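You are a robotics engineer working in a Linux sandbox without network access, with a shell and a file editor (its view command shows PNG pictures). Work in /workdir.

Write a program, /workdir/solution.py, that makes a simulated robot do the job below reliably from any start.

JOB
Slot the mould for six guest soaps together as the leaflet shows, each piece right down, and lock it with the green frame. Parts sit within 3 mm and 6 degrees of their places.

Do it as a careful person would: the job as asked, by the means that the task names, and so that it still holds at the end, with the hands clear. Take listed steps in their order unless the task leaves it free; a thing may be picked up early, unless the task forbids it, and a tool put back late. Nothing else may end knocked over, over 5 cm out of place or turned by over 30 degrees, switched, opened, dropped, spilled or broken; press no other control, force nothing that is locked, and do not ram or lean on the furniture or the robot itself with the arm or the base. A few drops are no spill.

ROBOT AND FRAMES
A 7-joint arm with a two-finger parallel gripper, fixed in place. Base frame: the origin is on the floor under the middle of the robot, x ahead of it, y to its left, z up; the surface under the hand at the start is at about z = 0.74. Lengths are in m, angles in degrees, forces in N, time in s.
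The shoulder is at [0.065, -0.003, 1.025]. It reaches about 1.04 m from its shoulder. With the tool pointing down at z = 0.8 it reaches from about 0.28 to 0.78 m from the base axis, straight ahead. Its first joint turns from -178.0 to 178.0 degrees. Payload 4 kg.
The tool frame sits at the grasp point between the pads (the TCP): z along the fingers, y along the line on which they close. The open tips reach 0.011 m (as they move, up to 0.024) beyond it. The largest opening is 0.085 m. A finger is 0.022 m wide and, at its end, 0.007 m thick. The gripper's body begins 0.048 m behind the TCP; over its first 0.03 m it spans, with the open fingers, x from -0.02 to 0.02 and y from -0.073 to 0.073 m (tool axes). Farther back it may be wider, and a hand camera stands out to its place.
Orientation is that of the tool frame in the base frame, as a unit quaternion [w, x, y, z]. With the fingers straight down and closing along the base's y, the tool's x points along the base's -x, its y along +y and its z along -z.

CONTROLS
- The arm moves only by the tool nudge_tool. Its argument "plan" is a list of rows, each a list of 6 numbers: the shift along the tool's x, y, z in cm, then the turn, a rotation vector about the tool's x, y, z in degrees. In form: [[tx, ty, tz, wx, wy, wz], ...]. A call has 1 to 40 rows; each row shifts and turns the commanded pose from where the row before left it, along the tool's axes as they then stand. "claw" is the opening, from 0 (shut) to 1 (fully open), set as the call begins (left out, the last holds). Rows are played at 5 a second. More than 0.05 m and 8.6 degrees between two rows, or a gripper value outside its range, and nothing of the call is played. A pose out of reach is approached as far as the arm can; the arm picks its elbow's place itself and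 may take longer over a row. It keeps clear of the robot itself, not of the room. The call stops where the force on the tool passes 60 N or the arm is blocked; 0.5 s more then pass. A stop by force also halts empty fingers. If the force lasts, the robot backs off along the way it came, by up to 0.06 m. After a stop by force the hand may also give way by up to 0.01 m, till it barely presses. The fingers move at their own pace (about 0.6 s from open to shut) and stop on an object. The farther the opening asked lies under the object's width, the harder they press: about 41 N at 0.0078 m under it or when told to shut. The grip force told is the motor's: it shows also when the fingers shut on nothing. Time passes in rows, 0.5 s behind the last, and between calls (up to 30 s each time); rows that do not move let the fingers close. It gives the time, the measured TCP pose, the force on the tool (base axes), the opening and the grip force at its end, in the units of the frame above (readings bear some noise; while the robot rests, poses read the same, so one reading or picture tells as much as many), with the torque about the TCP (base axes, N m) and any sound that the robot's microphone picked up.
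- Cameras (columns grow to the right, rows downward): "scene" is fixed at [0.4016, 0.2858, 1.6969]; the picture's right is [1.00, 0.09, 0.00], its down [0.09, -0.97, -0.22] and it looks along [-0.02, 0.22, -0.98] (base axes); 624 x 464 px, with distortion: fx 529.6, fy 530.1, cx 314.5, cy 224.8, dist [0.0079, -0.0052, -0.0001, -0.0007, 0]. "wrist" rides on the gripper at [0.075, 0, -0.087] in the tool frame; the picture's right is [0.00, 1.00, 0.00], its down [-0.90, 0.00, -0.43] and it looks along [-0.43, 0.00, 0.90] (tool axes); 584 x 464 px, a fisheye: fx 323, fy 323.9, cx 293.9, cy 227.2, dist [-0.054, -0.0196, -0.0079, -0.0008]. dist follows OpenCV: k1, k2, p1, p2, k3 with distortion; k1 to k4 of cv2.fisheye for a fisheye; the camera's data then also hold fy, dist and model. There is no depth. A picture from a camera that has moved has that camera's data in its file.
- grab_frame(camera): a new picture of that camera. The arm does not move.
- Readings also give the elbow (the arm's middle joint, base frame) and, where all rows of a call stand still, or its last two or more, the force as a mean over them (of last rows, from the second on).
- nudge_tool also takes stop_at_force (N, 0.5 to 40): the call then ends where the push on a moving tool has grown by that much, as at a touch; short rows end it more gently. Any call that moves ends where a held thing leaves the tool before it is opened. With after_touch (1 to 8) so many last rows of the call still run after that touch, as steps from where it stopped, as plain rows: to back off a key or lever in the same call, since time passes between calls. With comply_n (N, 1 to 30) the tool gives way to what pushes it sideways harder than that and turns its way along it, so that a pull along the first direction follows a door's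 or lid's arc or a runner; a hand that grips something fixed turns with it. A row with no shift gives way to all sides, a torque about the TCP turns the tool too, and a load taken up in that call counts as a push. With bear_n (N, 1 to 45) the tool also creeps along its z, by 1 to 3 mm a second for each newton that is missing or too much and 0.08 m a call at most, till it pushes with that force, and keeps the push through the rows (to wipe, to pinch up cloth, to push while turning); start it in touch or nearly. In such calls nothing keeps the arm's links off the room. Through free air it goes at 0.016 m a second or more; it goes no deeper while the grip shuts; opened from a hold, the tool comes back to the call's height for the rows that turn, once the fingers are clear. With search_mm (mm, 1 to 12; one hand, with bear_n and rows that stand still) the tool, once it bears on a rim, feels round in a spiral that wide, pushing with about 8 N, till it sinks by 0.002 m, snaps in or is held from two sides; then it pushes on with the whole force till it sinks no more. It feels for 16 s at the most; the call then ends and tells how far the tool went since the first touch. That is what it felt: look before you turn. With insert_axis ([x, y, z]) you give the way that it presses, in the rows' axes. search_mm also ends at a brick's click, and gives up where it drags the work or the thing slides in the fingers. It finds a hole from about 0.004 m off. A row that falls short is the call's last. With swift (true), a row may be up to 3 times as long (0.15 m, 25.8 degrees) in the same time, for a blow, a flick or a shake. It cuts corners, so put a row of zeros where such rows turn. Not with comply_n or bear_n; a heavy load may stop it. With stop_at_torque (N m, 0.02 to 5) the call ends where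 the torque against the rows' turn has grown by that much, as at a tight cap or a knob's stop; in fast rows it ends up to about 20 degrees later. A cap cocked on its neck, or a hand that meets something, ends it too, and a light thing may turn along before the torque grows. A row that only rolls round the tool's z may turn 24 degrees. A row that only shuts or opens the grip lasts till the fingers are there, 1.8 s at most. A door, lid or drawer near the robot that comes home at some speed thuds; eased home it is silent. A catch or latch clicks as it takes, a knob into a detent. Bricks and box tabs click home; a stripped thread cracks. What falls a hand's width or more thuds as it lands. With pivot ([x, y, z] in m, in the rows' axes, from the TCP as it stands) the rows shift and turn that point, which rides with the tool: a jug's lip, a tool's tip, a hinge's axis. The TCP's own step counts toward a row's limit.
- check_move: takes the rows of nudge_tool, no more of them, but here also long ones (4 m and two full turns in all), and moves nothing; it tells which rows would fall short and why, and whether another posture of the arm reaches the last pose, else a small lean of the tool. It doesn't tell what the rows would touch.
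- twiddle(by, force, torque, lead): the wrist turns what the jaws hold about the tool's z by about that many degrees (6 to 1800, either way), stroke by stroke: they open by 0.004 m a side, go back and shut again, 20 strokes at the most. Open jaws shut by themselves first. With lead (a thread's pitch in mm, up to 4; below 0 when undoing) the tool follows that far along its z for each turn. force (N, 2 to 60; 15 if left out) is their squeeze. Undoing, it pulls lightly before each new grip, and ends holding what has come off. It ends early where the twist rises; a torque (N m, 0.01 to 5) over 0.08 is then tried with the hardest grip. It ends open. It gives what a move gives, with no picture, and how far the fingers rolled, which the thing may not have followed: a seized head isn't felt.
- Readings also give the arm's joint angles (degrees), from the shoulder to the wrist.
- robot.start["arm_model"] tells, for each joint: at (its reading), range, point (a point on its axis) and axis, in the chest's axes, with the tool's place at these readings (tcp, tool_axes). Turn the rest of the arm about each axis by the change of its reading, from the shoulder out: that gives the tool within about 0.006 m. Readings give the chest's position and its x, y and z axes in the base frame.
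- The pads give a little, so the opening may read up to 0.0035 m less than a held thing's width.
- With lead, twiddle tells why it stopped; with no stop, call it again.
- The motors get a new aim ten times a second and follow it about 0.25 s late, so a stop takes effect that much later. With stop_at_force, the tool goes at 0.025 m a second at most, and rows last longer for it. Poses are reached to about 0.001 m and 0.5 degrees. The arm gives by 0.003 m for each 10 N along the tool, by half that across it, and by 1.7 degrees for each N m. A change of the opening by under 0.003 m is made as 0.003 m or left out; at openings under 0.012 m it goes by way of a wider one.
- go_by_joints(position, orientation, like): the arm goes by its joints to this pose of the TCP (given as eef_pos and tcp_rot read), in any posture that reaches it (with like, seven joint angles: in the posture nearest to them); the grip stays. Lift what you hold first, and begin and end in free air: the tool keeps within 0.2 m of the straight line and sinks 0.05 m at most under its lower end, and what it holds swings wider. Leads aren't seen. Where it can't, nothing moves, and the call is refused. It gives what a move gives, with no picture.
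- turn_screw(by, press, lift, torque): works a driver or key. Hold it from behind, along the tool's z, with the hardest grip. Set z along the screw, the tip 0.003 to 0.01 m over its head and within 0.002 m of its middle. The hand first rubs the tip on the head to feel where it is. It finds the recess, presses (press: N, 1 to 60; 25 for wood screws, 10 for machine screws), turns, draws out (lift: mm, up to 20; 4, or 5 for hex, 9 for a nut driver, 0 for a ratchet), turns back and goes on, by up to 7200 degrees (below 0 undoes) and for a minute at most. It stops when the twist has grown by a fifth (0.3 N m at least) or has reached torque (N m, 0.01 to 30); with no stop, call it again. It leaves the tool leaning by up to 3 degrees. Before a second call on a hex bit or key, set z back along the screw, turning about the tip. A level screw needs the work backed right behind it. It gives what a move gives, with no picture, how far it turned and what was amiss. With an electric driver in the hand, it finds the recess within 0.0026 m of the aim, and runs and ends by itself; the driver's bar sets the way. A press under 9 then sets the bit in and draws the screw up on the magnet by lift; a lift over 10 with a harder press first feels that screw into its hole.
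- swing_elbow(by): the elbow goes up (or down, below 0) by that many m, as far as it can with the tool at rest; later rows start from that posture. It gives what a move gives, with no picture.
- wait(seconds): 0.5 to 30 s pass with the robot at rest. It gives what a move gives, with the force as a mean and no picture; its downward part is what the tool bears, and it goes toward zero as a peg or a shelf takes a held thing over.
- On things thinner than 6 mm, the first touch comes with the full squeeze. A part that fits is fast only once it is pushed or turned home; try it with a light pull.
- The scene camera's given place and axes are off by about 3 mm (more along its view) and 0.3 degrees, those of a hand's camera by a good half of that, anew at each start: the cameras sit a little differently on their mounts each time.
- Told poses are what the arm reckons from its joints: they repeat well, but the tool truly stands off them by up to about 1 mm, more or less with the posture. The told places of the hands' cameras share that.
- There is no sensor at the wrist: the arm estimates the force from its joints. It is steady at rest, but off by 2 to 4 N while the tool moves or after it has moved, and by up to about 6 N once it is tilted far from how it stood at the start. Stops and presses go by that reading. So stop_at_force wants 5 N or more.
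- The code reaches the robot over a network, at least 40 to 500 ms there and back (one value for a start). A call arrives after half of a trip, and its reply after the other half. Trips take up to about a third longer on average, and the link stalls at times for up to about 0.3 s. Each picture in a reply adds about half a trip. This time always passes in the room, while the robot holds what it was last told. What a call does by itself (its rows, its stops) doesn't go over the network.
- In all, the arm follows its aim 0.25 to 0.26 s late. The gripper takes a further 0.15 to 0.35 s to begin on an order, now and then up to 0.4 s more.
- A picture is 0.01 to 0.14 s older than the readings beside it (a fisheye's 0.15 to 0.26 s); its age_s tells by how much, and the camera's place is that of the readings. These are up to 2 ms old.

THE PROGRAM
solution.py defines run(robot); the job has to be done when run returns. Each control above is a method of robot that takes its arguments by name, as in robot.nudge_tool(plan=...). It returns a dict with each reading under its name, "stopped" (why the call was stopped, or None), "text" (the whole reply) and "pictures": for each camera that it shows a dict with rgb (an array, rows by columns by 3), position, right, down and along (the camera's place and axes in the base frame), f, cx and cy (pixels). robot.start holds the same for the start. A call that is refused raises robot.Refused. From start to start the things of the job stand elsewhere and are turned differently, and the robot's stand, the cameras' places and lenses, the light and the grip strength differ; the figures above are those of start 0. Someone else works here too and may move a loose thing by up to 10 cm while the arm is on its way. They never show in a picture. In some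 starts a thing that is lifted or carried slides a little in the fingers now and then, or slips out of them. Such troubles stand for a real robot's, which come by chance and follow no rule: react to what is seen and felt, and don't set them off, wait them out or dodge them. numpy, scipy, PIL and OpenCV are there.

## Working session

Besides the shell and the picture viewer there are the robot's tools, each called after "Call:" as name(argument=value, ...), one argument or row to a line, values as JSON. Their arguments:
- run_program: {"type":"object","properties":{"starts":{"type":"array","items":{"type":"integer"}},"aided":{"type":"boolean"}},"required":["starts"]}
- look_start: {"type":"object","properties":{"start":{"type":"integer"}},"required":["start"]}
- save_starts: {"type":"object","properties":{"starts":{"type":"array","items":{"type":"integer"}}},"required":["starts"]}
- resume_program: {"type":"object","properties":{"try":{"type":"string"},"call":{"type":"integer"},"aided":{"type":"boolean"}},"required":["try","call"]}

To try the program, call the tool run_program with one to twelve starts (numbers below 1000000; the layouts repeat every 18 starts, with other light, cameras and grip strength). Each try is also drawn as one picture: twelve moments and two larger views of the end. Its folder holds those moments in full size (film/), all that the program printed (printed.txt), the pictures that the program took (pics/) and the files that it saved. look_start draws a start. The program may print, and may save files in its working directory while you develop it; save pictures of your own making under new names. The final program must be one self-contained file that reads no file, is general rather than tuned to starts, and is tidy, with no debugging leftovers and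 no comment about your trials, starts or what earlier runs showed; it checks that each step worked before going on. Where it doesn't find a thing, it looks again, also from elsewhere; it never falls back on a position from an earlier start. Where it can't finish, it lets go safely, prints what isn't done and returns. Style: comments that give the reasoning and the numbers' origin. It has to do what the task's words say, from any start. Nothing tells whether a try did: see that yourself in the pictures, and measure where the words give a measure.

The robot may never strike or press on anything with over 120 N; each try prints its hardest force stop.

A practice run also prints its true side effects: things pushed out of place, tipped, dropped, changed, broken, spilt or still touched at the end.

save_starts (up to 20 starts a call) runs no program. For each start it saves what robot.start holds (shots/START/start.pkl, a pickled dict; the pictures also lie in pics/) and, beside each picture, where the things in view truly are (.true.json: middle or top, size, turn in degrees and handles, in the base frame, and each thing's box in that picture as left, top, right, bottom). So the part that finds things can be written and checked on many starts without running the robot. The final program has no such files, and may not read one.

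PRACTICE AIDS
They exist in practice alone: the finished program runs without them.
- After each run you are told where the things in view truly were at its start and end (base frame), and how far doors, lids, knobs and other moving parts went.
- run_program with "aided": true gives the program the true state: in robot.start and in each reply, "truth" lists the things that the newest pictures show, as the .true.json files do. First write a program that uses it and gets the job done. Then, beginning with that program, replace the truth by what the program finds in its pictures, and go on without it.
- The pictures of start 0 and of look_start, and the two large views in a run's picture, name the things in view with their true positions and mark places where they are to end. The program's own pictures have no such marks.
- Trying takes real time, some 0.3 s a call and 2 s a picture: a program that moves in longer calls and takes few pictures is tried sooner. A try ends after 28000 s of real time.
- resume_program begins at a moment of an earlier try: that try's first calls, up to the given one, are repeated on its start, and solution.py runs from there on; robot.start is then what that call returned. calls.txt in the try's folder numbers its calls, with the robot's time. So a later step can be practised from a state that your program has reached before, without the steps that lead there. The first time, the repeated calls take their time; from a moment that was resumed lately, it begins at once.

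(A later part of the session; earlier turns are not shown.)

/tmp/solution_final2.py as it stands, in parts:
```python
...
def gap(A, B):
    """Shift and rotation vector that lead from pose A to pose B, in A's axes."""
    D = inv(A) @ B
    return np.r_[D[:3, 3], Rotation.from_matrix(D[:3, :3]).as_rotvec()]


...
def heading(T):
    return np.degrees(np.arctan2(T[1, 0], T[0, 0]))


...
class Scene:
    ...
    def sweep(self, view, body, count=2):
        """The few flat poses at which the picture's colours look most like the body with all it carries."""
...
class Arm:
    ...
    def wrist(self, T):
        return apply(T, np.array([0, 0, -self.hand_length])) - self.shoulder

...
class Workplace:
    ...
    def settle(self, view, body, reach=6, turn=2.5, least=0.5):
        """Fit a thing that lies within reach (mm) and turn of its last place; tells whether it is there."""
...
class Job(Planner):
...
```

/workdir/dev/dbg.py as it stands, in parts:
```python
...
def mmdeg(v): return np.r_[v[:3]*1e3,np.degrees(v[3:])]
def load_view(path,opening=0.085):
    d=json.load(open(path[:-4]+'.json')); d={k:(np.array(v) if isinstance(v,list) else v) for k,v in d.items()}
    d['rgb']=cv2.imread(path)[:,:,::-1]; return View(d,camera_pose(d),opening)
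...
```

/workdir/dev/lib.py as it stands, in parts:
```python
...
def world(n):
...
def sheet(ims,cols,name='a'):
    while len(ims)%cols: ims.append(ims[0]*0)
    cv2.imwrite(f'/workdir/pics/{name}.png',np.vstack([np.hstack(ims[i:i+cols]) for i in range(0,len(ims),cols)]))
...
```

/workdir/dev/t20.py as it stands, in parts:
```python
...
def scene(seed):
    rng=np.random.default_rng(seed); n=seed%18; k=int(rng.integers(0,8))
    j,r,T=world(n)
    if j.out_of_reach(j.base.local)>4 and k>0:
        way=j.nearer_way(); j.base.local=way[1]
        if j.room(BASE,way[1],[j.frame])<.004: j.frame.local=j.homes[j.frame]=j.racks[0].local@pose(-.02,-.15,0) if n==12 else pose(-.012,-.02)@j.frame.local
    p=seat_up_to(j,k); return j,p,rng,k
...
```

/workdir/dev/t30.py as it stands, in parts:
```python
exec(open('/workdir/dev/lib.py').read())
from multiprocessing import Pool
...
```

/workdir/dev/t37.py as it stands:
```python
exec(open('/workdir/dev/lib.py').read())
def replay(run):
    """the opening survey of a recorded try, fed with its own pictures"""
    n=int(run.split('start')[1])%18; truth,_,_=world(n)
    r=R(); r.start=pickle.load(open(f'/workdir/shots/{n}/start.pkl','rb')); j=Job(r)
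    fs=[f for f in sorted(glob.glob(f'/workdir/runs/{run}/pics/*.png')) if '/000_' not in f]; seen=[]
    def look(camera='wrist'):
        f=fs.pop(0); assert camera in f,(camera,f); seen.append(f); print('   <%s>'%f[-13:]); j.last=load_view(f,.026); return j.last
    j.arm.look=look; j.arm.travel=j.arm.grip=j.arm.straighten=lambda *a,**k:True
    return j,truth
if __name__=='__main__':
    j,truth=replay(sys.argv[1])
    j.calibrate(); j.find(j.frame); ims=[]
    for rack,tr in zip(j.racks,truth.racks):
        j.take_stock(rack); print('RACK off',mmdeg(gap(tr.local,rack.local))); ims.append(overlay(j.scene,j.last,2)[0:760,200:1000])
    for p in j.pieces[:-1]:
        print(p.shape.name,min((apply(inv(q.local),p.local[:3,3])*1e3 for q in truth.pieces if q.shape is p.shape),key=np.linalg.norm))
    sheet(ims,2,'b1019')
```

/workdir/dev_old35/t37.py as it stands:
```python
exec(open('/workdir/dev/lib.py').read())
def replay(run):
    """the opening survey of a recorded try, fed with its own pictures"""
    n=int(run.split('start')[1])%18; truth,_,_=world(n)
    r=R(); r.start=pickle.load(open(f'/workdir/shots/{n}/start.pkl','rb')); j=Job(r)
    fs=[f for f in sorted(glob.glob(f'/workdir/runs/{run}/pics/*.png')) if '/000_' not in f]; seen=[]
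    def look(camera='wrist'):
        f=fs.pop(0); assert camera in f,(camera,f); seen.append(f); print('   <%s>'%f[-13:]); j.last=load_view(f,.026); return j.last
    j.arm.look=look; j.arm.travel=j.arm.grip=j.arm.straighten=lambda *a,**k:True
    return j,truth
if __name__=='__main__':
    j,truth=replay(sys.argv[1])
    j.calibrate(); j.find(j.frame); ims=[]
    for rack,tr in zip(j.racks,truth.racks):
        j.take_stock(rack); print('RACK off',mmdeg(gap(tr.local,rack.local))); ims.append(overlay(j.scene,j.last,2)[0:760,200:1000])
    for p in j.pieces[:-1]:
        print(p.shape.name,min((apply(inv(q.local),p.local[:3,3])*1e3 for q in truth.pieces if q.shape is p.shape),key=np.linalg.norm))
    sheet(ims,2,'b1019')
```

```bash
cd /workdir; cat runs/036_start1011/pics/270_wrist.json | head -50; cat dev/dbg.py; mkdir -p /tmp/scratch; cd /tmp/scratch; cat > /workdir/dev/t41.py <<'E'
exec(open('/workdir/dev/lib.py').read())
fs=sorted(glob.glob('/workdir/runs/036_start1011/pics/*wrist.png'))
fs=[f for f in fs if 248<=int(os.path.basename(f)[:3])<=283]
ims=[]
for f in fs:
    im=cv2.imread(f); cv2.putText(im,os.path.basename(f)[:3],(10,30),0,1,(0,255,255),2); ims.append(im)
sheet(ims,3,'a')
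E
sed -i '1i import os' /workdir/dev/t41.py; python3 /workdir/dev/t41.py
```

```text
{"position": [0.7122, 0.306, 0.997], "right": [0.4202, -0.9074, 0.0022], "down": [-0.8203, -0.3788, 0.4286], "along": [-0.3881, -0.1819, -0.9035], "f": 323.0, "cx": 293.9, "cy": 227.2, "fy": 323.9, "dist": [-0.054, -0.0196, -0.0079, -0.0008], "model": "fisheye", "age_s": 0.193}import json,pickle,glob,os
np.set_printoptions(suppress=True,precision=2,linewidth=160)
def mmdeg(v): return np.r_[v[:3]*1e3,np.degrees(v[3:])]
def load_view(path,opening=0.085):
    d=json.load(open(path[:-4]+'.json')); d={k:(np.array(v) if isinstance(v,list) else v) for k,v in d.items()}
    d['rgb']=cv2.imread(path)[:,:,::-1]; return View(d,camera_pose(d),opening)
def overlay(sc,view,k=2):
    vis=cv2.resize((view.rgb[:,:,::-1]*255).astype('u1'),None,fx=k,fy=k,interpolation=cv2.INTER_CUBIC)
    for o in sc.outlines(view,sc.camera(view),sc.bodies):
        off,c=view.nearest_edges(o,2)
        for a,f,cc,w in zip(o.pixels,off,c,o.weight):
            col=(255,80,0) if w<0.15 else (0,255,255) if cc<.5 else (0,255,0) if abs(f)<0.7 else (0,0,255)
            cv2.circle(vis,tuple(np.round(((a+0.5)*k-0.5)*8).astype(int)),8,col,-1,cv2.LINE_AA,3)
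    return vis
def say(*a): print(*a)
SNAP=[0]
def snap(job,view,tag):
    SNAP[0]+=1
    d=dict(lens={k:v for k,v in view.lens.items()},opening=view.opening,told=view.told,mount=job.scene.mount,tag=tag,truth=getattr(view,'truth',None),
           bodies=[(b.shape.name,b.world(np.eye(4)) if b.held() else b.local,None if b.parent is None else 'hand' if b.held() else job.scene.bodies.index(b.parent)) for b in job.scene.bodies])
    d['lens']['rgb']=cv2.imencode('.png',np.asarray(view.lens['rgb']))[1].tobytes()
    pickle.dump(d,open('snap%03d.pkl'%SNAP[0],'wb')); print('      [snap %d]'%SNAP[0],end=' ')
def unsnap(path):
    d=pickle.load(open(path,'rb')); d['lens']['rgb']=cv2.imdecode(np.frombuffer(d['lens']['rgb'],'u1'),1)
    sc=Scene(); sc.mount=d['mount']; sh={s.name:s for s in (BASE,SIDE,END,SHORT,LONG,FRAME,LONG_RACK,SHORT_RACK)}
    sc.bodies=[Body(sh[n],l) for n,l,p in d['bodies']]
    for b,(n,l,p) in zip(sc.bodies,d['bodies']): b.parent=None if p is None else HAND if p=='hand' else sc.bodies[p]
    v=View(d['lens'],d['told'] if 'told' in d else camera_pose(d['lens']),d['opening'])
    if 'seat' in d: v.tool=v.told@inv(d['seat'])
    v.truth=d.get('truth')
    return sc,v
LANDED=False
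NAMES={'base':'mould base','side':'mould side','end':'mould end','frame':'clamping frame'}
def vs_truth(job,piece,view):
    t=getattr(view,'truth',None)
    if not t: return ''
    W=piece.world(view.tool); c=apply(W,(piece.shape.low+piece.shape.high)/2)
    ts=[x for x in t if x['name']==NAMES.get(piece.shape.name,piece.shape.name)]
    if not ts: return 'T:none'
    x=min(ts,key=lambda x:np.linalg.norm(np.array(x['centre'])-c))
    return 'T:%s tilt %s'%(np.round(W[:3,:3].T@(np.array(x['centre'])-c)*1e3,1),x.get('tilt'))

def describe(p):
    W=p.world(); return 'at %s low %.1f x^ %.2f y^ %.2f z^ %.2f'%(apply(W,p.shape.middle).round(3).tolist(),(p.shape.lowest(W)-TABLE_Z)*1e3,W[2,0],W[2,1],W[2,2])
```

View /workdir/pics/a.png

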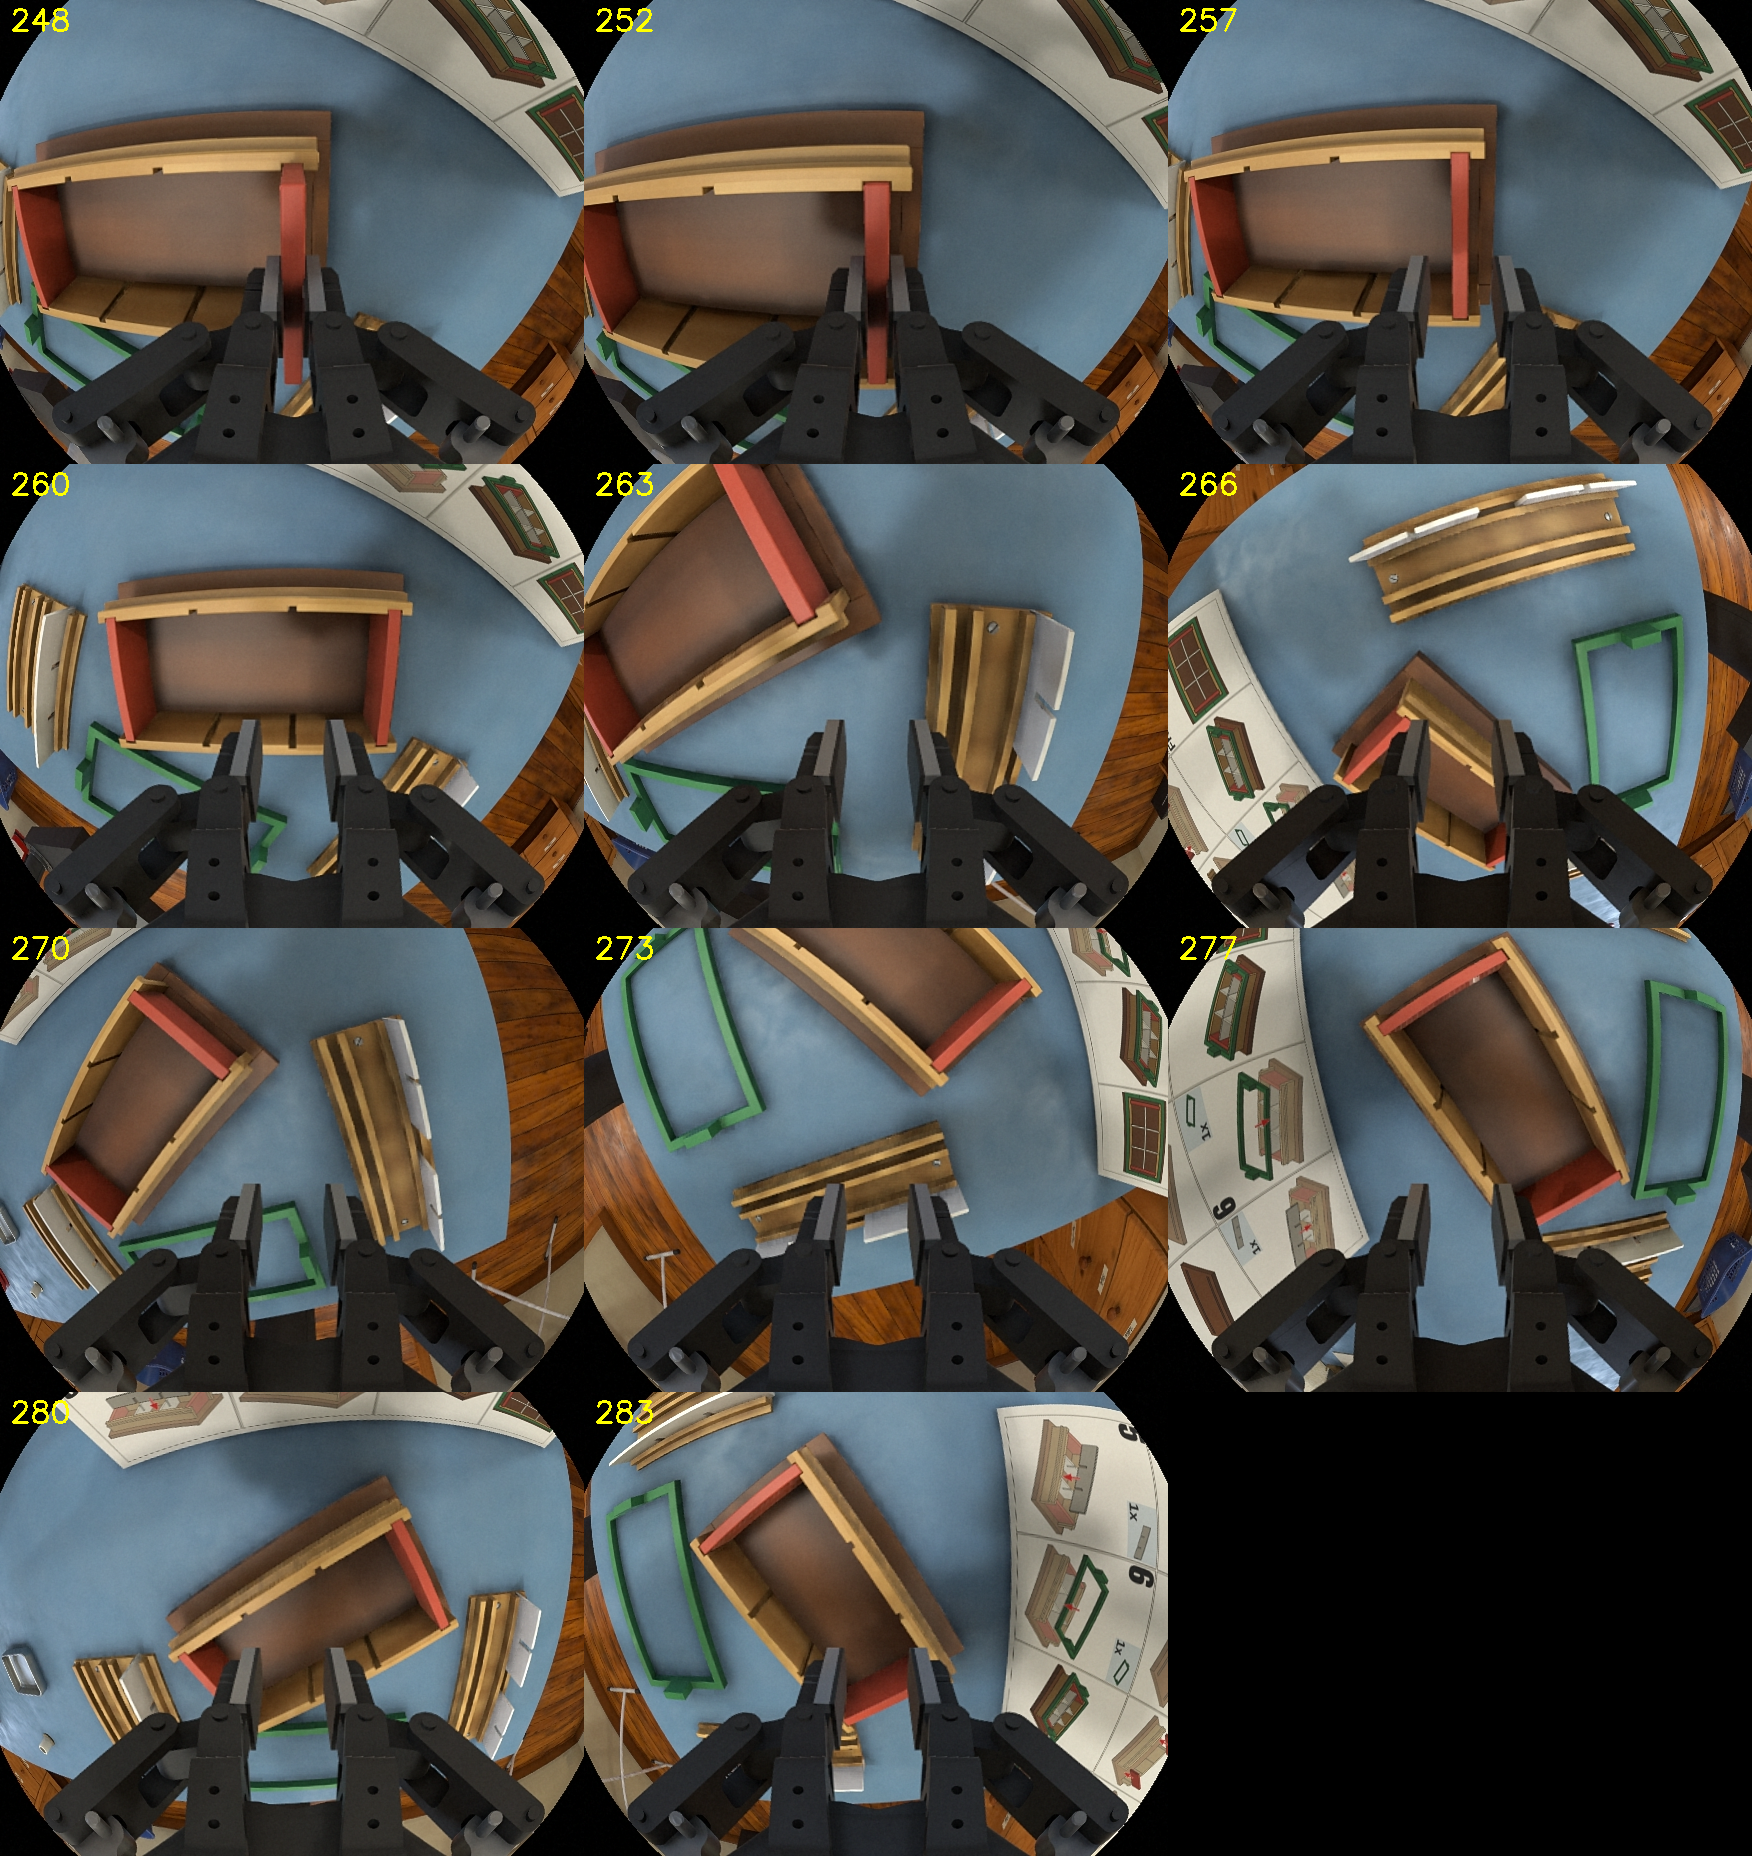

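```bash
cd /tmp/scratch; time python3 /workdir/dev/t37.py 036_start1011 2>&1 | sed 's/\[snap [0-9]*\]//g' | cut -c1-190
```

```text
   <005_scene.png>
   sweep base 0.77 [0.61 0.39] 162
   <009_wrist.png>
   settle base match 0.99 moved [-17.95  -0.28  -1.9    0.09   0.05  -0.66]
          <012_wrist.png>
Traceback (most recent call last):
  File "/workdir/dev/t37.py", line 13, in <module>
    j.calibrate(); j.find(j.frame); ims=[]
    ~~~~~~~~~~~^^
  File "p4_place", line 187, in calibrate
  File "p4_place", line 150, in look_round
  File "/workdir/dev/t37.py", line 8, in look
    f=fs.pop(0); assert camera in f,(camera,f); seen.append(f); print('   <%s>'%f[-13:]); j.last=load_view(f,.026); return j.last
                        ^^^^^^^^^^^
AssertionError: ('wrist', '/workdir/runs/036_start1011/pics/016_scene.png')
real	0m1.447s
user	0m1.631s
sys	0m0.099s
```

View /workdir/pics/b1019.png

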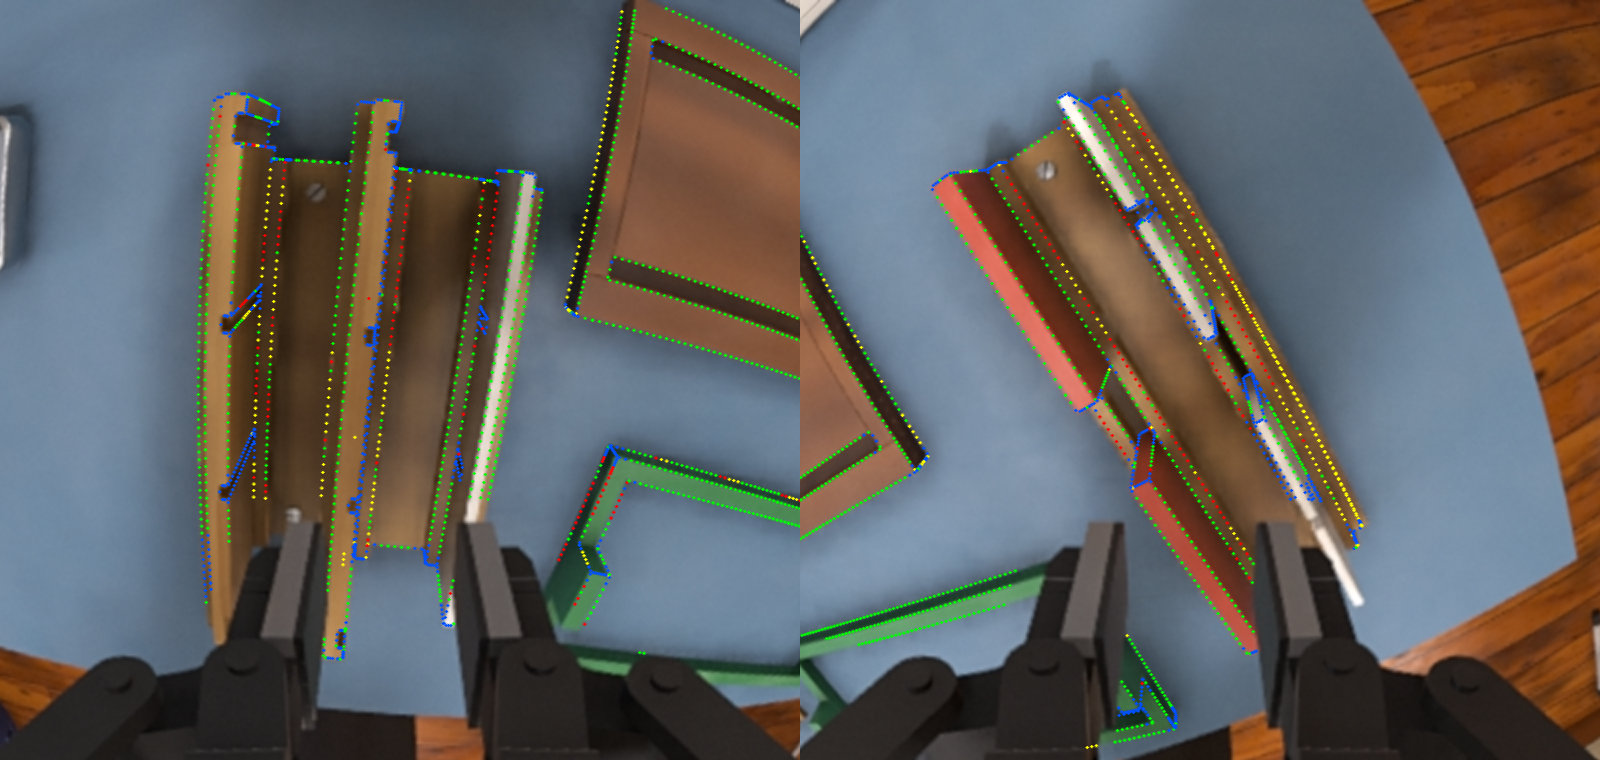

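```bash
cd /tmp/scratch; cat > /workdir/dev/t41.py <<'E'
exec(open('/workdir/dev/lib.py').read())
fs=sorted(glob.glob('/workdir/runs/%s/pics/*.png'%sys.argv[1]))
fs=[f for f in fs if int(sys.argv[2])<=int(os.path.basename(f)[:3])<=int(sys.argv[3])]
ims=[]
for f in fs:
    im=cv2.resize(cv2.imread(f),(365,290),interpolation=cv2.INTER_AREA); cv2.putText(im,os.path.basename(f)[:3],(10,30),0,1,(0,255,255),2); ims.append(im)
sheet(ims,5,'a')
E
python3 /workdir/dev/t41.py 036_start1011 5 120; grep -n "def look" -A16 /workdir/dev/p3_arm.py; head -30 /workdir/runs/036_start1011/calls.txt
```

```text
66:    def look(self, camera="wrist"):
67-        # A picture is up to 0.26 s old and the arm creeps on for a moment, so let it come to rest first.
68-        self.reading, self.seen = self.robot.wait(seconds=0.5), None
69-        self.check_hold()
70-        reply = self.robot.grab_frame(camera=camera)
71-        picture = reply["pictures"][camera]
72-        view = View(picture, self.camera_at(picture) if camera == "wrist" else camera_pose(picture), self.opening)
73-        if view.on_hand and np.abs(mmdeg(gap(self.tool, view.tool))[:3]).max() > 0.5: say("   TOOLDIFF", mmdeg(gap(self.tool, view.tool)))  #DBG
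74-        view.truth = reply.get("truth")  #DBG
75-        self.seen = view.tool
76-        return view
77-
78-    # ------------------------------------------------------------ reach
79-
80-    def wrist(self, T):
81-        return apply(T, np.array([0, 0, -self.hand_length])) - self.shoulder
82-
1 3.4 s go_by_joints
2 4.7 s nudge_tool
3 5.8 s wait
4 5.9 s grab_frame
5 10.9 s nudge_tool
6 11.9 s wait
7 12.0 s grab_frame
8 13.8 s nudge_tool
9 14.9 s wait
10 15.0 s grab_frame
11 20.1 s nudge_tool
12 21.2 s wait
13 21.3 s grab_frame
14 22.4 s wait
15 22.5 s grab_frame
16 28.0 s nudge_tool
17 29.0 s wait
18 29.1 s grab_frame
19 30.9 s nudge_tool
20 32.0 s wait
21 32.1 s grab_frame
22 34.5 s nudge_tool
23 35.6 s wait
24 35.6 s grab_frame
25 37.4 s nudge_tool
26 38.5 s wait
27 38.6 s grab_frame
28 42.8 s nudge_tool
29 43.9 s wait
30 44.0 s grab_frame
```

View /workdir/pics/a.png

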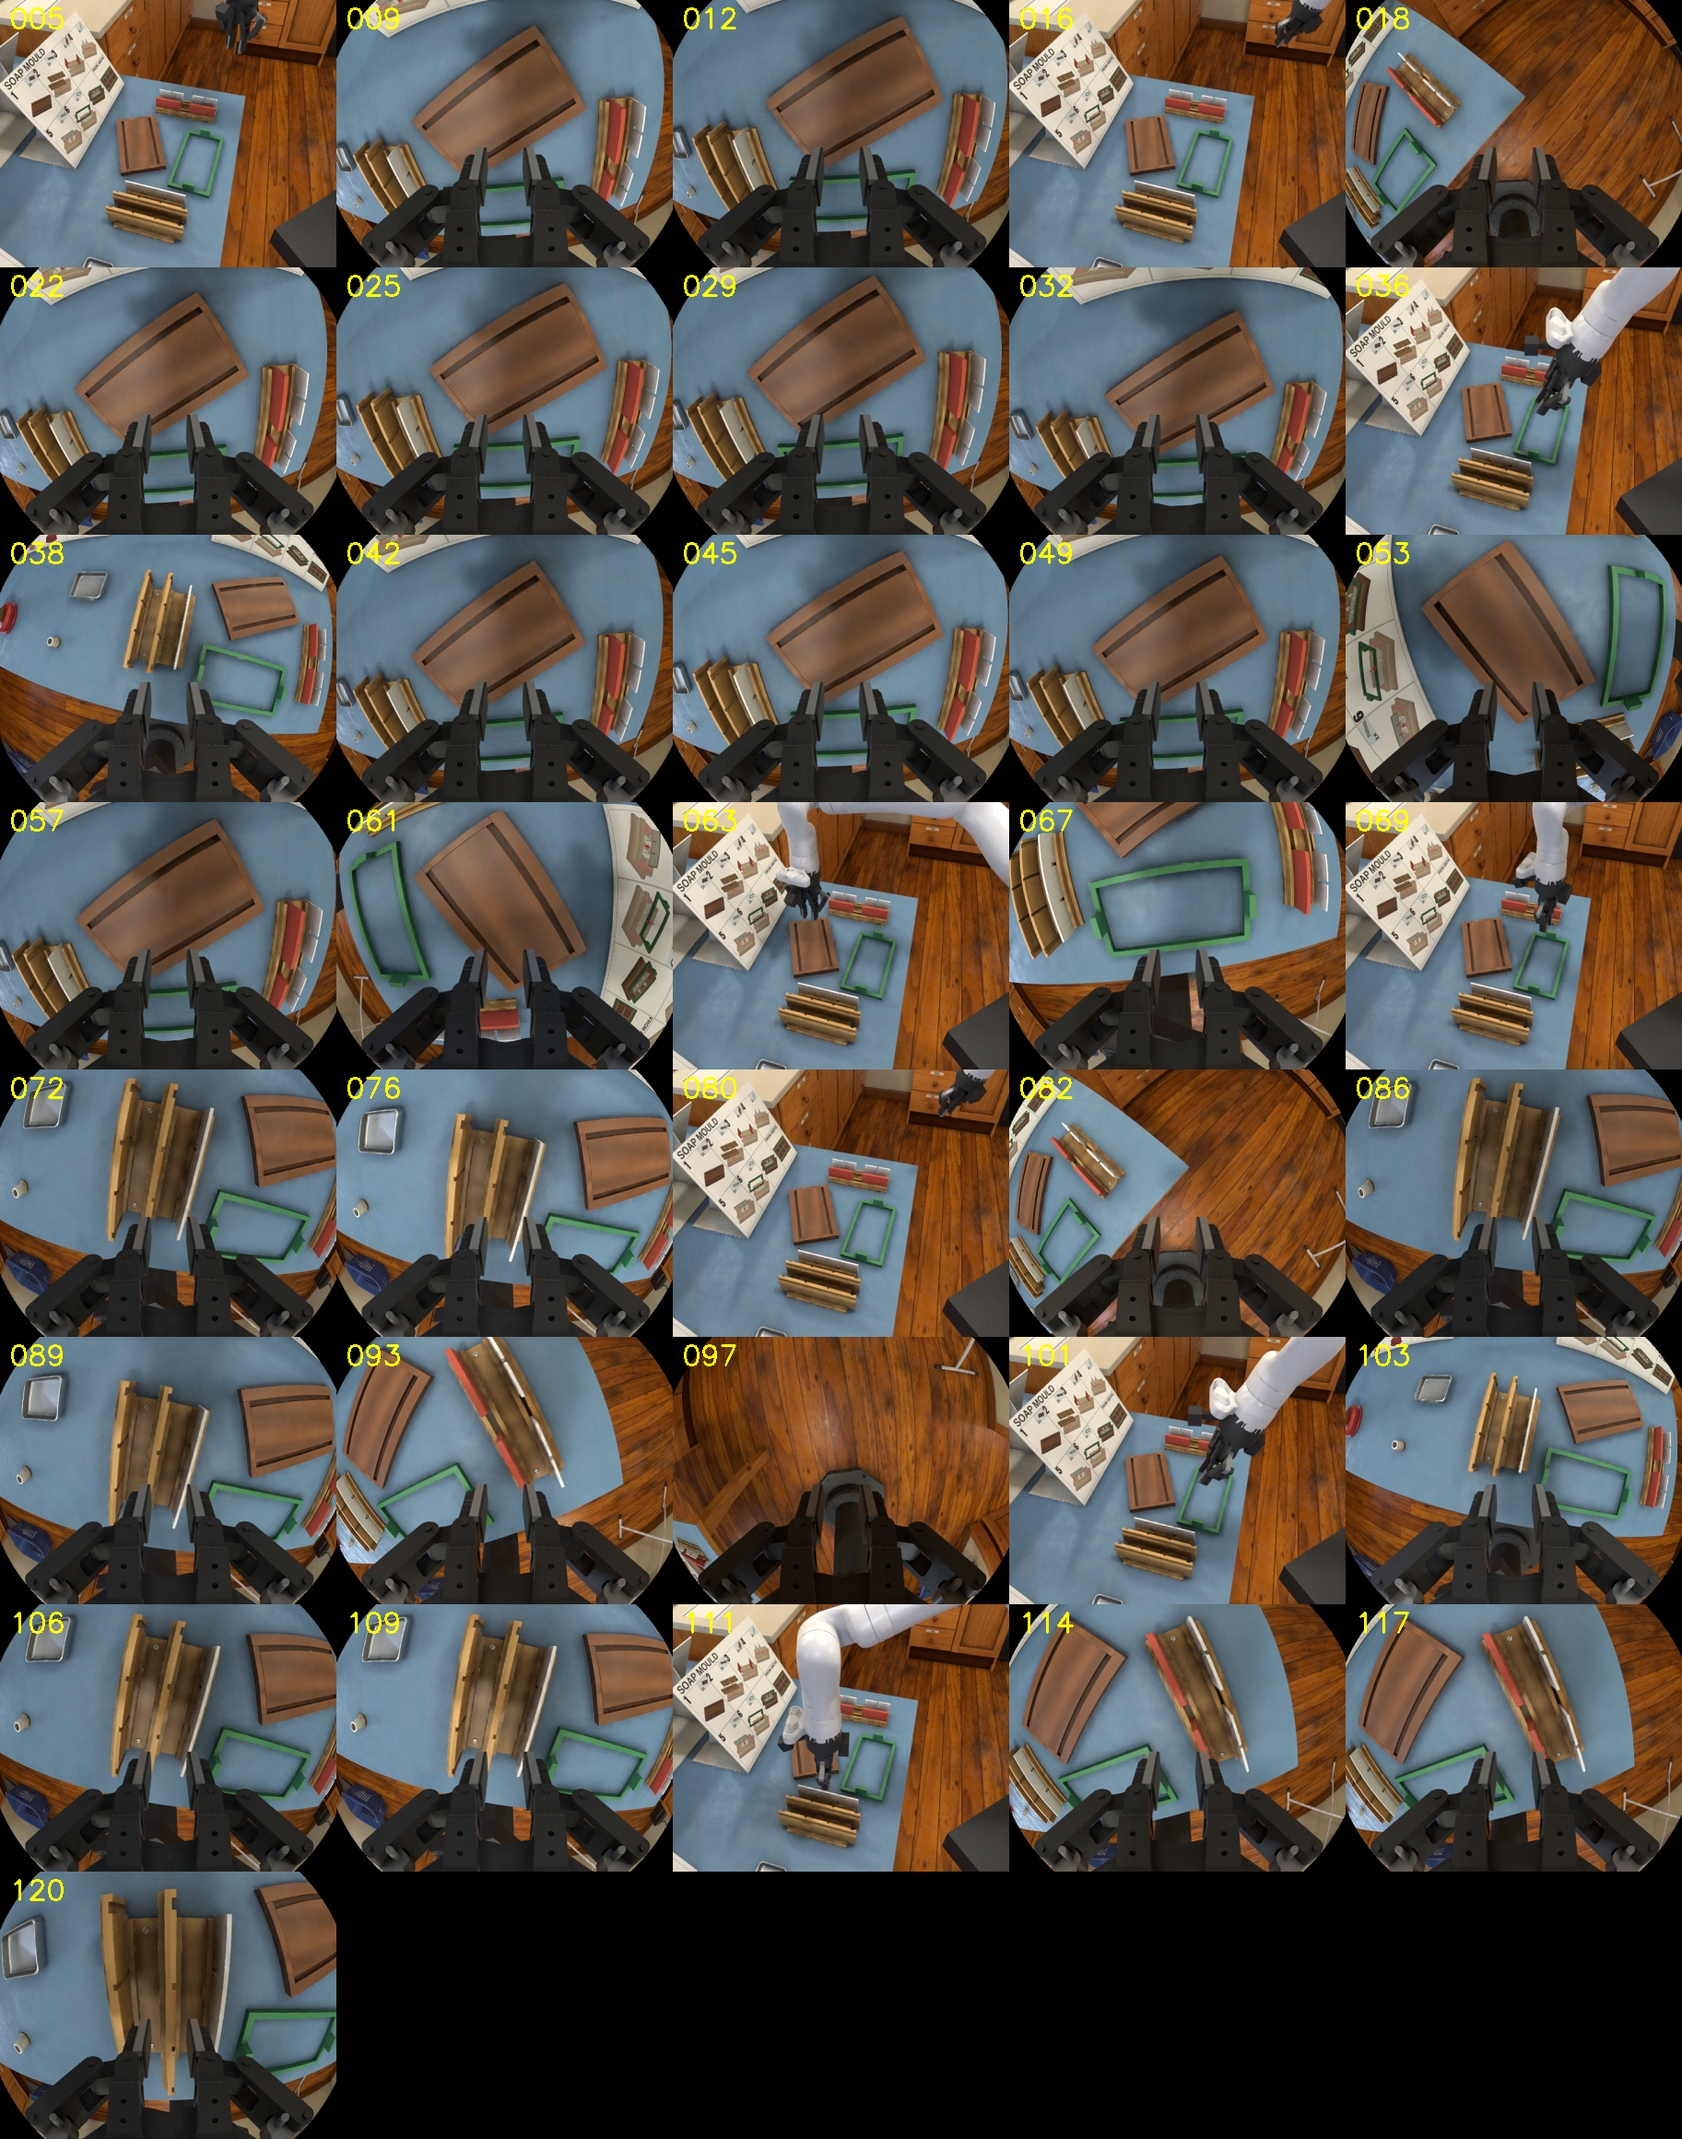

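```bash
cd /tmp/scratch; sed -n 1,78p /workdir/dev/p3_arm.py; for n in 000 009 012 022 049; do cat /workdir/runs/036_start1011/pics/${n}_wrist.json; echo; done; cat /workdir/runs/036_start1011/pics/005_scene.json; echo; cat /workdir/shots/3/pics/000_scene.json; echo;  cat /workdir/shots/3/pics/000_wrist.json
```

```text
# ---------------------------------------------------------------- moving

FLIP = pose(roll=180)          # a tool that points down, in the axes of an upright thing
TRAVEL_Z = TABLE_Z + 0.145     # the mould's 63 mm, the 55 mm of a held side, and the 25 mm that it may slide
SWING_Z = TABLE_Z + 0.26       # a move by the joints may sink by 5 cm, and it swings a long piece wide
STILL = [0.0] * 6


class Dropped(Exception):
    """The held piece has left the fingers."""


class Arm:
    """Absolute tool poses on top of nudge_tool, whose rows add up from the last commanded pose."""

    def __init__(self, robot):
        self.robot = robot
        self.reading, self.seen = robot.start, None
        self.aim = self.tool
        self.holding = False
        self.errors = []
        self.camera_at(robot.start["pictures"]["wrist"])
        model = robot.start["arm_model"]
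        points = np.array(model["point"])
        self.shoulder = np.array(robot.start["chest position"]) + [points[0, 0], points[0, 1], points[1, 2]]
        self.upper, self.fore = np.linalg.norm(points[[3, 5]] - points[[1, 3]], axis=1)
        self.hand_length = np.linalg.norm(np.array(model["tcp"]) - points[5])

    @property
    def tool(self):
        """The tool's pose; a hand picture tells its turn ten times finer than the readings do."""
        if self.seen is not None:
            return self.seen
        w, x, y, z = self.reading["tcp_rot"]
        T = pose(*self.reading["eef_pos"])
        T[:3, :3] = Rotation.from_quat([x, y, z, w]).as_matrix()
        return T

    @property
    def opening(self):
        return self.reading["width"]

    @property
    def upthrust(self):
        return self.reading["wrist_force"][2]

    def check_hold(self):
        # The thinnest piece keeps the fingers about 3 mm apart.
        if self.holding and (self.opening < 1.2 * MM or "left the tool" in (self.reading["stopped"] or "")):
            raise Dropped

    def camera_at(self, picture):
        """The hand camera's pose in the frame of the tool's readings.

        Its told pose is off from those by a shift and a turn that stay the same in the room, a millimetre
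        and a tenth of a degree or so. The mean over all pictures takes the readings' rounding out of them.
        """
        told, due = camera_pose(picture), self.tool @ CAMERA
        self.errors.append(np.r_[(due - told)[:3, 3], Rotation.from_matrix((due @ inv(told))[:3, :3]).as_rotvec()])
        error = twist(np.mean(self.errors, axis=0))
        told[:3, :3] = error[:3, :3] @ told[:3, :3]
        return pose(*error[:3, 3]) @ told

    def look(self, camera="wrist"):
        # A picture is up to 0.26 s old and the arm creeps on for a moment, so let it come to rest first.
        self.reading, self.seen = self.robot.wait(seconds=0.5), None
        self.check_hold()
        reply = self.robot.grab_frame(camera=camera)
        picture = reply["pictures"][camera]
        view = View(picture, self.camera_at(picture) if camera == "wrist" else camera_pose(picture), self.opening)
        if view.on_hand and np.abs(mmdeg(gap(self.tool, view.tool))[:3]).max() > 0.5: say("   TOOLDIFF", mmdeg(gap(self.tool, view.tool)))  #DBG
        view.truth = reply.get("truth")  #DBG
        self.seen = view.tool
        return view

    # ------------------------------------------------------------ reach
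{"position": [0.402, 0.1464, 1.0838], "right": [0.0012, 1.0, 0.0009], "down": [0.9016, -0.0016, 0.4327], "along": [0.4327, 0.0003, -0.9016], "f": 323.0, "cx": 293.9, "cy": 227.2, "fy": 323.9, "dist": [-0.054, -0.0196, -0.0079, -0.0008], "model": "fisheye", "age_s": 0.193}
{"position": [0.6671, 0.4361, 0.9871], "right": [0.5828, -0.8126, -0.0032], "down": [-0.7342, -0.5282, 0.4266], "along": [-0.3484, -0.2463, -0.9044], "f": 323.0, "cx": 293.9, "cy": 227.2, "fy": 323.9, "dist": [-0.054, -0.0196, -0.0079, -0.0008], "model": "fisheye", "age_s": 0.225}
{"position": [0.6257, 0.4545, 0.9874], "right": [0.6286, -0.7778, 0.0022], "down": [-0.7044, -0.568, 0.4257], "along": [-0.3298, -0.2691, -0.9049], "f": 323.0, "cx": 293.9, "cy": 227.2, "fy": 323.9, "dist": [-0.054, -0.0196, -0.0079, -0.0008], "model": "fisheye", "age_s": 0.207}
{"position": [0.6677, 0.4361, 0.9869], "right": [0.5831, -0.8123, 0.0011], "down": [-0.7341, -0.5264, 0.429], "along": [-0.348, -0.2509, -0.9033], "f": 323.0, "cx": 293.9, "cy": 227.2, "fy": 323.9, "dist": [-0.054, -0.0196, -0.0079, -0.0008], "model": "fisheye", "age_s": 0.213}
{"position": [0.649, 0.445, 0.9872], "right": [0.6047, -0.7965, 0.0002], "down": [-0.7204, -0.5469, 0.4265], "along": [-0.3396, -0.258, -0.9045], "f": 323.0, "cx": 293.9, "cy": 227.2, "fy": 323.9, "dist": [-0.054, -0.0196, -0.0079, -0.0008], "model": "fisheye", "age_s": 0.215}
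{"position": [-0.0534, 0.6483, 1.4604], "right": [-0.4873, -0.8732, 0.0], "down": [-0.5996, 0.3346, -0.727], "along": [0.6348, -0.3543, -0.6867], "f": 561.0, "cx": 314.5, "cy": 224.8, "fy": 561.5, "dist": [0.0079, -0.0052, -0.0001, -0.0007, 0], "model": "radial", "age_s": 0.077}
{"position": [0.4531, 0.205, 1.7391], "right": [0.9413, -0.3375, 0.0], "down": [-0.3304, -0.9215, -0.2041], "along": [0.0689, 0.1922, -0.9789], "f": 637.4, "cx": 314.5, "cy": 224.8, "fy": 638.0, "dist": [0.0079, -0.0052, -0.0001, -0.0007, 0], "model": "radial", "age_s": 0.106}
{"position": [0.4118, 0.0886, 1.1761], "right": [-0.001, 1.0, 0.0013], "down": [0.9022, 0.0005, 0.4313], "along": [0.4313, 0.0016, -0.9022], "f": 323.0, "cx": 293.9, "cy": 227.2, "fy": 323.9, "dist": [-0.054, -0.0196, -0.0079, -0.0008], "model": "fisheye", "age_s": 0.229}
```

Call:
save_starts(
  starts=[1011],
)

```text
shots/1011: start.pkl, pics/000_scene.true.json, pics/000_wrist.true.json
```

```bash
cd /tmp/scratch; cat > /workdir/dev/t42.py <<'E'
exec(open('/workdir/dev/lib.py').read())
snap=lambda *a:None
run='/workdir/runs/036_start1011/pics/'
V=lambda n:load_view(glob.glob(run+'%03d_*.png'%n)[0],.026)
truth,r,T=world(1011)
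print('true base',truth.base.local[:2,3],heading(truth.base.local),'racks',[(k.local[:2,3],heading(k.local)) for k in truth.racks])
j=Job(r)
def show(body,tr,pairs):
    for s,ws in pairs:
        v=V(s); print('view',s,'cast',v.cast,'exp %.2f'%v.exposure)
        for (score,place),w in zip(j.scene.sweep(v,body),ws+[None]*2):
            g=mmdeg(gap(tr.local,place)); print('  sweep %.2f'%score,place[:2,3].round(3).tolist(),'off',g[[0,1,5]])
            if w:
                keep=body.local; body.local=place; ok=j.settle(V(w),body,reach=14,turn=5); print('     ->',w,ok,mmdeg(gap(tr.local,body.local))[[0,1,2,5]]); body.local=keep
show(j.base,truth.base,[(5,[9,12]),(16,[22,25]),(18,[29,32]),(36,[42,45]),(38,[49])])
j.base.local=truth.base.local; j.frame.local=truth.frame.local
show(j.racks[0],truth.racks[0],[(69,[72,76]),(80,[86,89]),(82,[93,97]),(101,[106])])
j.racks[0].local=truth.racks[0].local
show(j.racks[1],truth.racks[1],[(111,[114])])
E
python3 /workdir/dev/t42.py | cut -c1-170
```

```text
true base [0.59 0.4 ] 161.0 racks [(array([0.36, 0.48]), np.float64(-134.99999999999994)), (array([0.65, 0.18]), np.float64(-134.56263613247927))]
view 5 cast [ 0.   -0.01] exp 0.52
  sweep 0.77 [0.607, 0.394] off [-17.45  -0.31   1.  ]
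   settle base match 0.99 moved [17.95  0.28 -1.9  -0.09 -0.05 -0.66]
     -> 9 True [ 0.49  0.29 -1.9   0.34]
  sweep 0.58 [0.568, 0.409] off [24.31 -1.79  1.  ]
   settle base match 0.43 moved [-15.07   2.51  -1.87  -0.05  -0.01  -0.66]
     -> 12 False [24.31 -1.79  0.    1.  ]
view 16 cast [ 0.   -0.01] exp 0.53
  sweep 0.77 [0.607, 0.394] off [-17.45  -0.31   1.  ]
   settle base match 0.99 moved [17.78  0.31 -1.89 -0.05 -0.07 -0.65]
     -> 22 True [ 0.32  0.32 -1.89  0.35]
  sweep 0.58 [0.568, 0.409] off [24.31 -1.79  1.  ]
   settle base match 0.39 moved [-14.7    2.39  -1.94  -0.03  -0.03  -0.64]
     -> 25 False [24.31 -1.79  0.    1.  ]
view 18 cast [-0.01 -0.02] exp 0.53
  sweep 0.64 [0.585, 0.381] off [-0.56 18.37  1.  ]
   settle base match 0.36 moved [ 0.7  -8.33 -1.59 -0.06 -0.04 -0.57]
     -> 29 False [-0.56 18.37  0.    1.  ]
  sweep 0.52 [0.6, 0.432] off [  1.86 -34.73   1.  ]
   settle base match 0.31 moved [-1.02  8.75 -0.83 -0.05  0.02 -0.59]
     -> 32 False [  1.86 -34.73   0.     1.  ]
view 36 cast [ 0.   -0.01] exp 0.51
  sweep 0.77 [0.607, 0.394] off [-17.45  -0.31   1.  ]
   settle base match 0.99 moved [17.82  0.1  -1.98 -0.05 -0.03 -0.63]
     -> 42 True [ 0.37  0.11 -1.98  0.37]
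  sweep 0.58 [0.568, 0.409] off [24.31 -1.79  1.  ]
   settle base match 0.40 moved [-15.17   2.54  -2.12  -0.05  -0.03  -0.66]
     -> 45 False [24.31 -1.79  0.    1.  ]
view 38 cast [-0.02 -0.  ] exp 0.51
  sweep 0.80 [0.59, 0.4] off [-0.08 -0.9   1.  ]
   settle base match 0.99 moved [ 0.65  1.2  -1.89 -0.04 -0.01 -0.62]
     -> 49 True [ 0.55  0.32 -1.89  0.38]
  sweep 0.52 [0.551, 0.412] off [40.7   0.45  1.  ]
view 69 cast [ 0.   -0.01] exp 0.51
  sweep 0.25 [0.361, 0.457] off [11.87 17.12 -3.  ]
   settle rack of the long parts match 0.09 moved [ 12.85 -13.53   0.59  -0.19   0.01   2.78]
     -> 72 False [11.87 17.12  0.   -3.  ]
  sweep 0.21 [0.388, 0.487] off [-28.43  15.     3.  ]
   settle rack of the long parts match 0.17 moved [  8.97 -15.63  -1.96  -0.03   0.02  -3.13]
     -> 76 False [-28.43  15.     0.     3.  ]
view 80 cast [ 0.   -0.01] exp 0.53
  sweep 0.25 [0.361, 0.457] off [11.87 17.12 -3.  ]
   settle rack of the long parts match 0.32 moved [  4.41 -14.01   0.69  -0.14   0.04   2.94]
     -> 86 False [11.87 17.12  0.   -3.  ]
  sweep 0.21 [0.388, 0.487] off [-28.43  15.     3.  ]
   settle rack of the long parts match 0.16 moved [  9.83 -15.58  -2.05  -0.08   0.01  -3.11]
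     -> 89 False [-28.43  15.     0.     3.  ]
view 82 cast [-0.01 -0.02] exp 0.58
  sweep 0.25 [0.415, -0.473] off [ 630.53  713.14 -135.  ]
   settle rack of the long parts match 0.00 moved [-0.    0.62  0.   -0.   -0.    0.1 ]
     -> 93 False [ 630.53  713.14    0.   -135.  ]
  sweep 0.25 [0.328, -0.473] off [692.05 651.63  45.  ]
   settle rack of the long parts match 0.05 moved [-13.35   4.19   0.09  -0.    -0.    -1.42]
     -> 97 False [692.05 651.63   0.    45.  ]
view 101 cast [ 0.   -0.01] exp 0.51
  sweep 0.28 [0.358, 0.463] off [ 9.75 10.76 -3.  ]
   settle rack of the long parts match 0.97 moved [ -8.98 -11.22  -1.83   0.18   0.05   2.86]
     -> 106 True [ 0.2   0.03 -1.83 -0.14]
  sweep 0.24 [0.385, 0.493] off [-30.55   8.64   3.  ]
view 111 cast [ 0.   -0.01] exp 0.50
  sweep 0.24 [0.628, 0.211] off [  -2.71  -34.81 -177.44]
   settle rack of the short parts match 0.41 moved [-2.53 10.94  0.08 -0.01 -0.   -3.19]
     -> 114 False [  -2.71  -34.81    0.   -177.44]
  sweep 0.23 [0.664, 0.178] off [-4.46 13.99 -3.44]
```

Call:
save_starts(
  starts=[2000,2001,2002,2003,2004,2005,2006,2007,2008,2009,2010,2011,2012,2013,2014,2015,2016,2017,2018,2019],
)

```text
shots/2000: start.pkl, pics/000_scene.true.json, pics/000_wrist.true.json
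shots/2001: start.pkl, pics/000_scene.true.json, pics/000_wrist.true.json
shots/2002: start.pkl, pics/000_scene.true.json, pics/000_wrist.true.json
shots/2003: start.pkl, pics/000_scene.true.json, pics/000_wrist.true.json
shots/2004: start.pkl, pics/000_scene.true.json, pics/000_wrist.true.json
shots/2005: start.pkl, pics/000_scene.true.json, pics/000_wrist.true.json
shots/2006: start.pkl, pics/000_scene.true.json, pics/000_wrist.true.json
shots/2007: start.pkl, pics/000_scene.true.json, pics/000_wrist.true.json
shots/2008: start.pkl, pics/000_scene.true.json, pics/000_wrist.true.json
shots/2009: start.pkl, pics/000_scene.true.json, pics/000_wrist.true.json
shots/2010: start.pkl, pics/000_scene.true.json, pics/000_wrist.true.json
shots/2011: start.pkl, pics/000_scene.true.json, pics/000_wrist.true.json
shots/2012: start.pkl, pics/000_scene.true.json, pics/000_wrist.true.json
shots/2013: start.pkl, pics/000_scene.true.json, pics/000_wrist.true.json
shots/2014: start.pkl, pics/000_scene.true.json, pics/000_wrist.true.json
shots/2015: start.pkl, pics/000_scene.true.json, pics/000_wrist.true.json
shots/2016: start.pkl, pics/000_scene.true.json, pics/000_wrist.true.json
shots/2017: start.pkl, pics/000_scene.true.json, pics/000_wrist.true.json
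shots/2018: start.pkl, pics/000_scene.true.json, pics/000_wrist.true.json
shots/2019: start.pkl, pics/000_scene.true.json, pics/000_wrist.true.json
```

Call:
save_starts(
  starts=[2020,2021,2022,2023,2024,2025,2026,2027,2028,2029,2030,2031,2032,2033,2034,2035,2036,2037,2038,2039],
)

```text
shots/2020: start.pkl, pics/000_scene.true.json, pics/000_wrist.true.json
shots/2021: start.pkl, pics/000_scene.true.json, pics/000_wrist.true.json
shots/2022: start.pkl, pics/000_scene.true.json, pics/000_wrist.true.json
shots/2023: start.pkl, pics/000_scene.true.json, pics/000_wrist.true.json
shots/2024: start.pkl, pics/000_scene.true.json, pics/000_wrist.true.json
shots/2025: start.pkl, pics/000_scene.true.json, pics/000_wrist.true.json
shots/2026: start.pkl, pics/000_scene.true.json, pics/000_wrist.true.json
shots/2027: start.pkl, pics/000_scene.true.json, pics/000_wrist.true.json
shots/2028: start.pkl, pics/000_scene.true.json, pics/000_wrist.true.json
shots/2029: start.pkl, pics/000_scene.true.json, pics/000_wrist.true.json
shots/2030: start.pkl, pics/000_scene.true.json, pics/000_wrist.true.json
shots/2031: start.pkl, pics/000_scene.true.json, pics/000_wrist.true.json
shots/2032: start.pkl, pics/000_scene.true.json, pics/000_wrist.true.json
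shots/2033: start.pkl, pics/000_scene.true.json, pics/000_wrist.true.json
shots/2034: start.pkl, pics/000_scene.true.json, pics/000_wrist.true.json
shots/2035: start.pkl, pics/000_scene.true.json, pics/000_wrist.true.json
shots/2036: start.pkl, pics/000_scene.true.json, pics/000_wrist.true.json
shots/2037: start.pkl, pics/000_scene.true.json, pics/000_wrist.true.json
shots/2038: start.pkl, pics/000_scene.true.json, pics/000_wrist.true.json
shots/2039: start.pkl, pics/000_scene.true.json, pics/000_wrist.true.json
```

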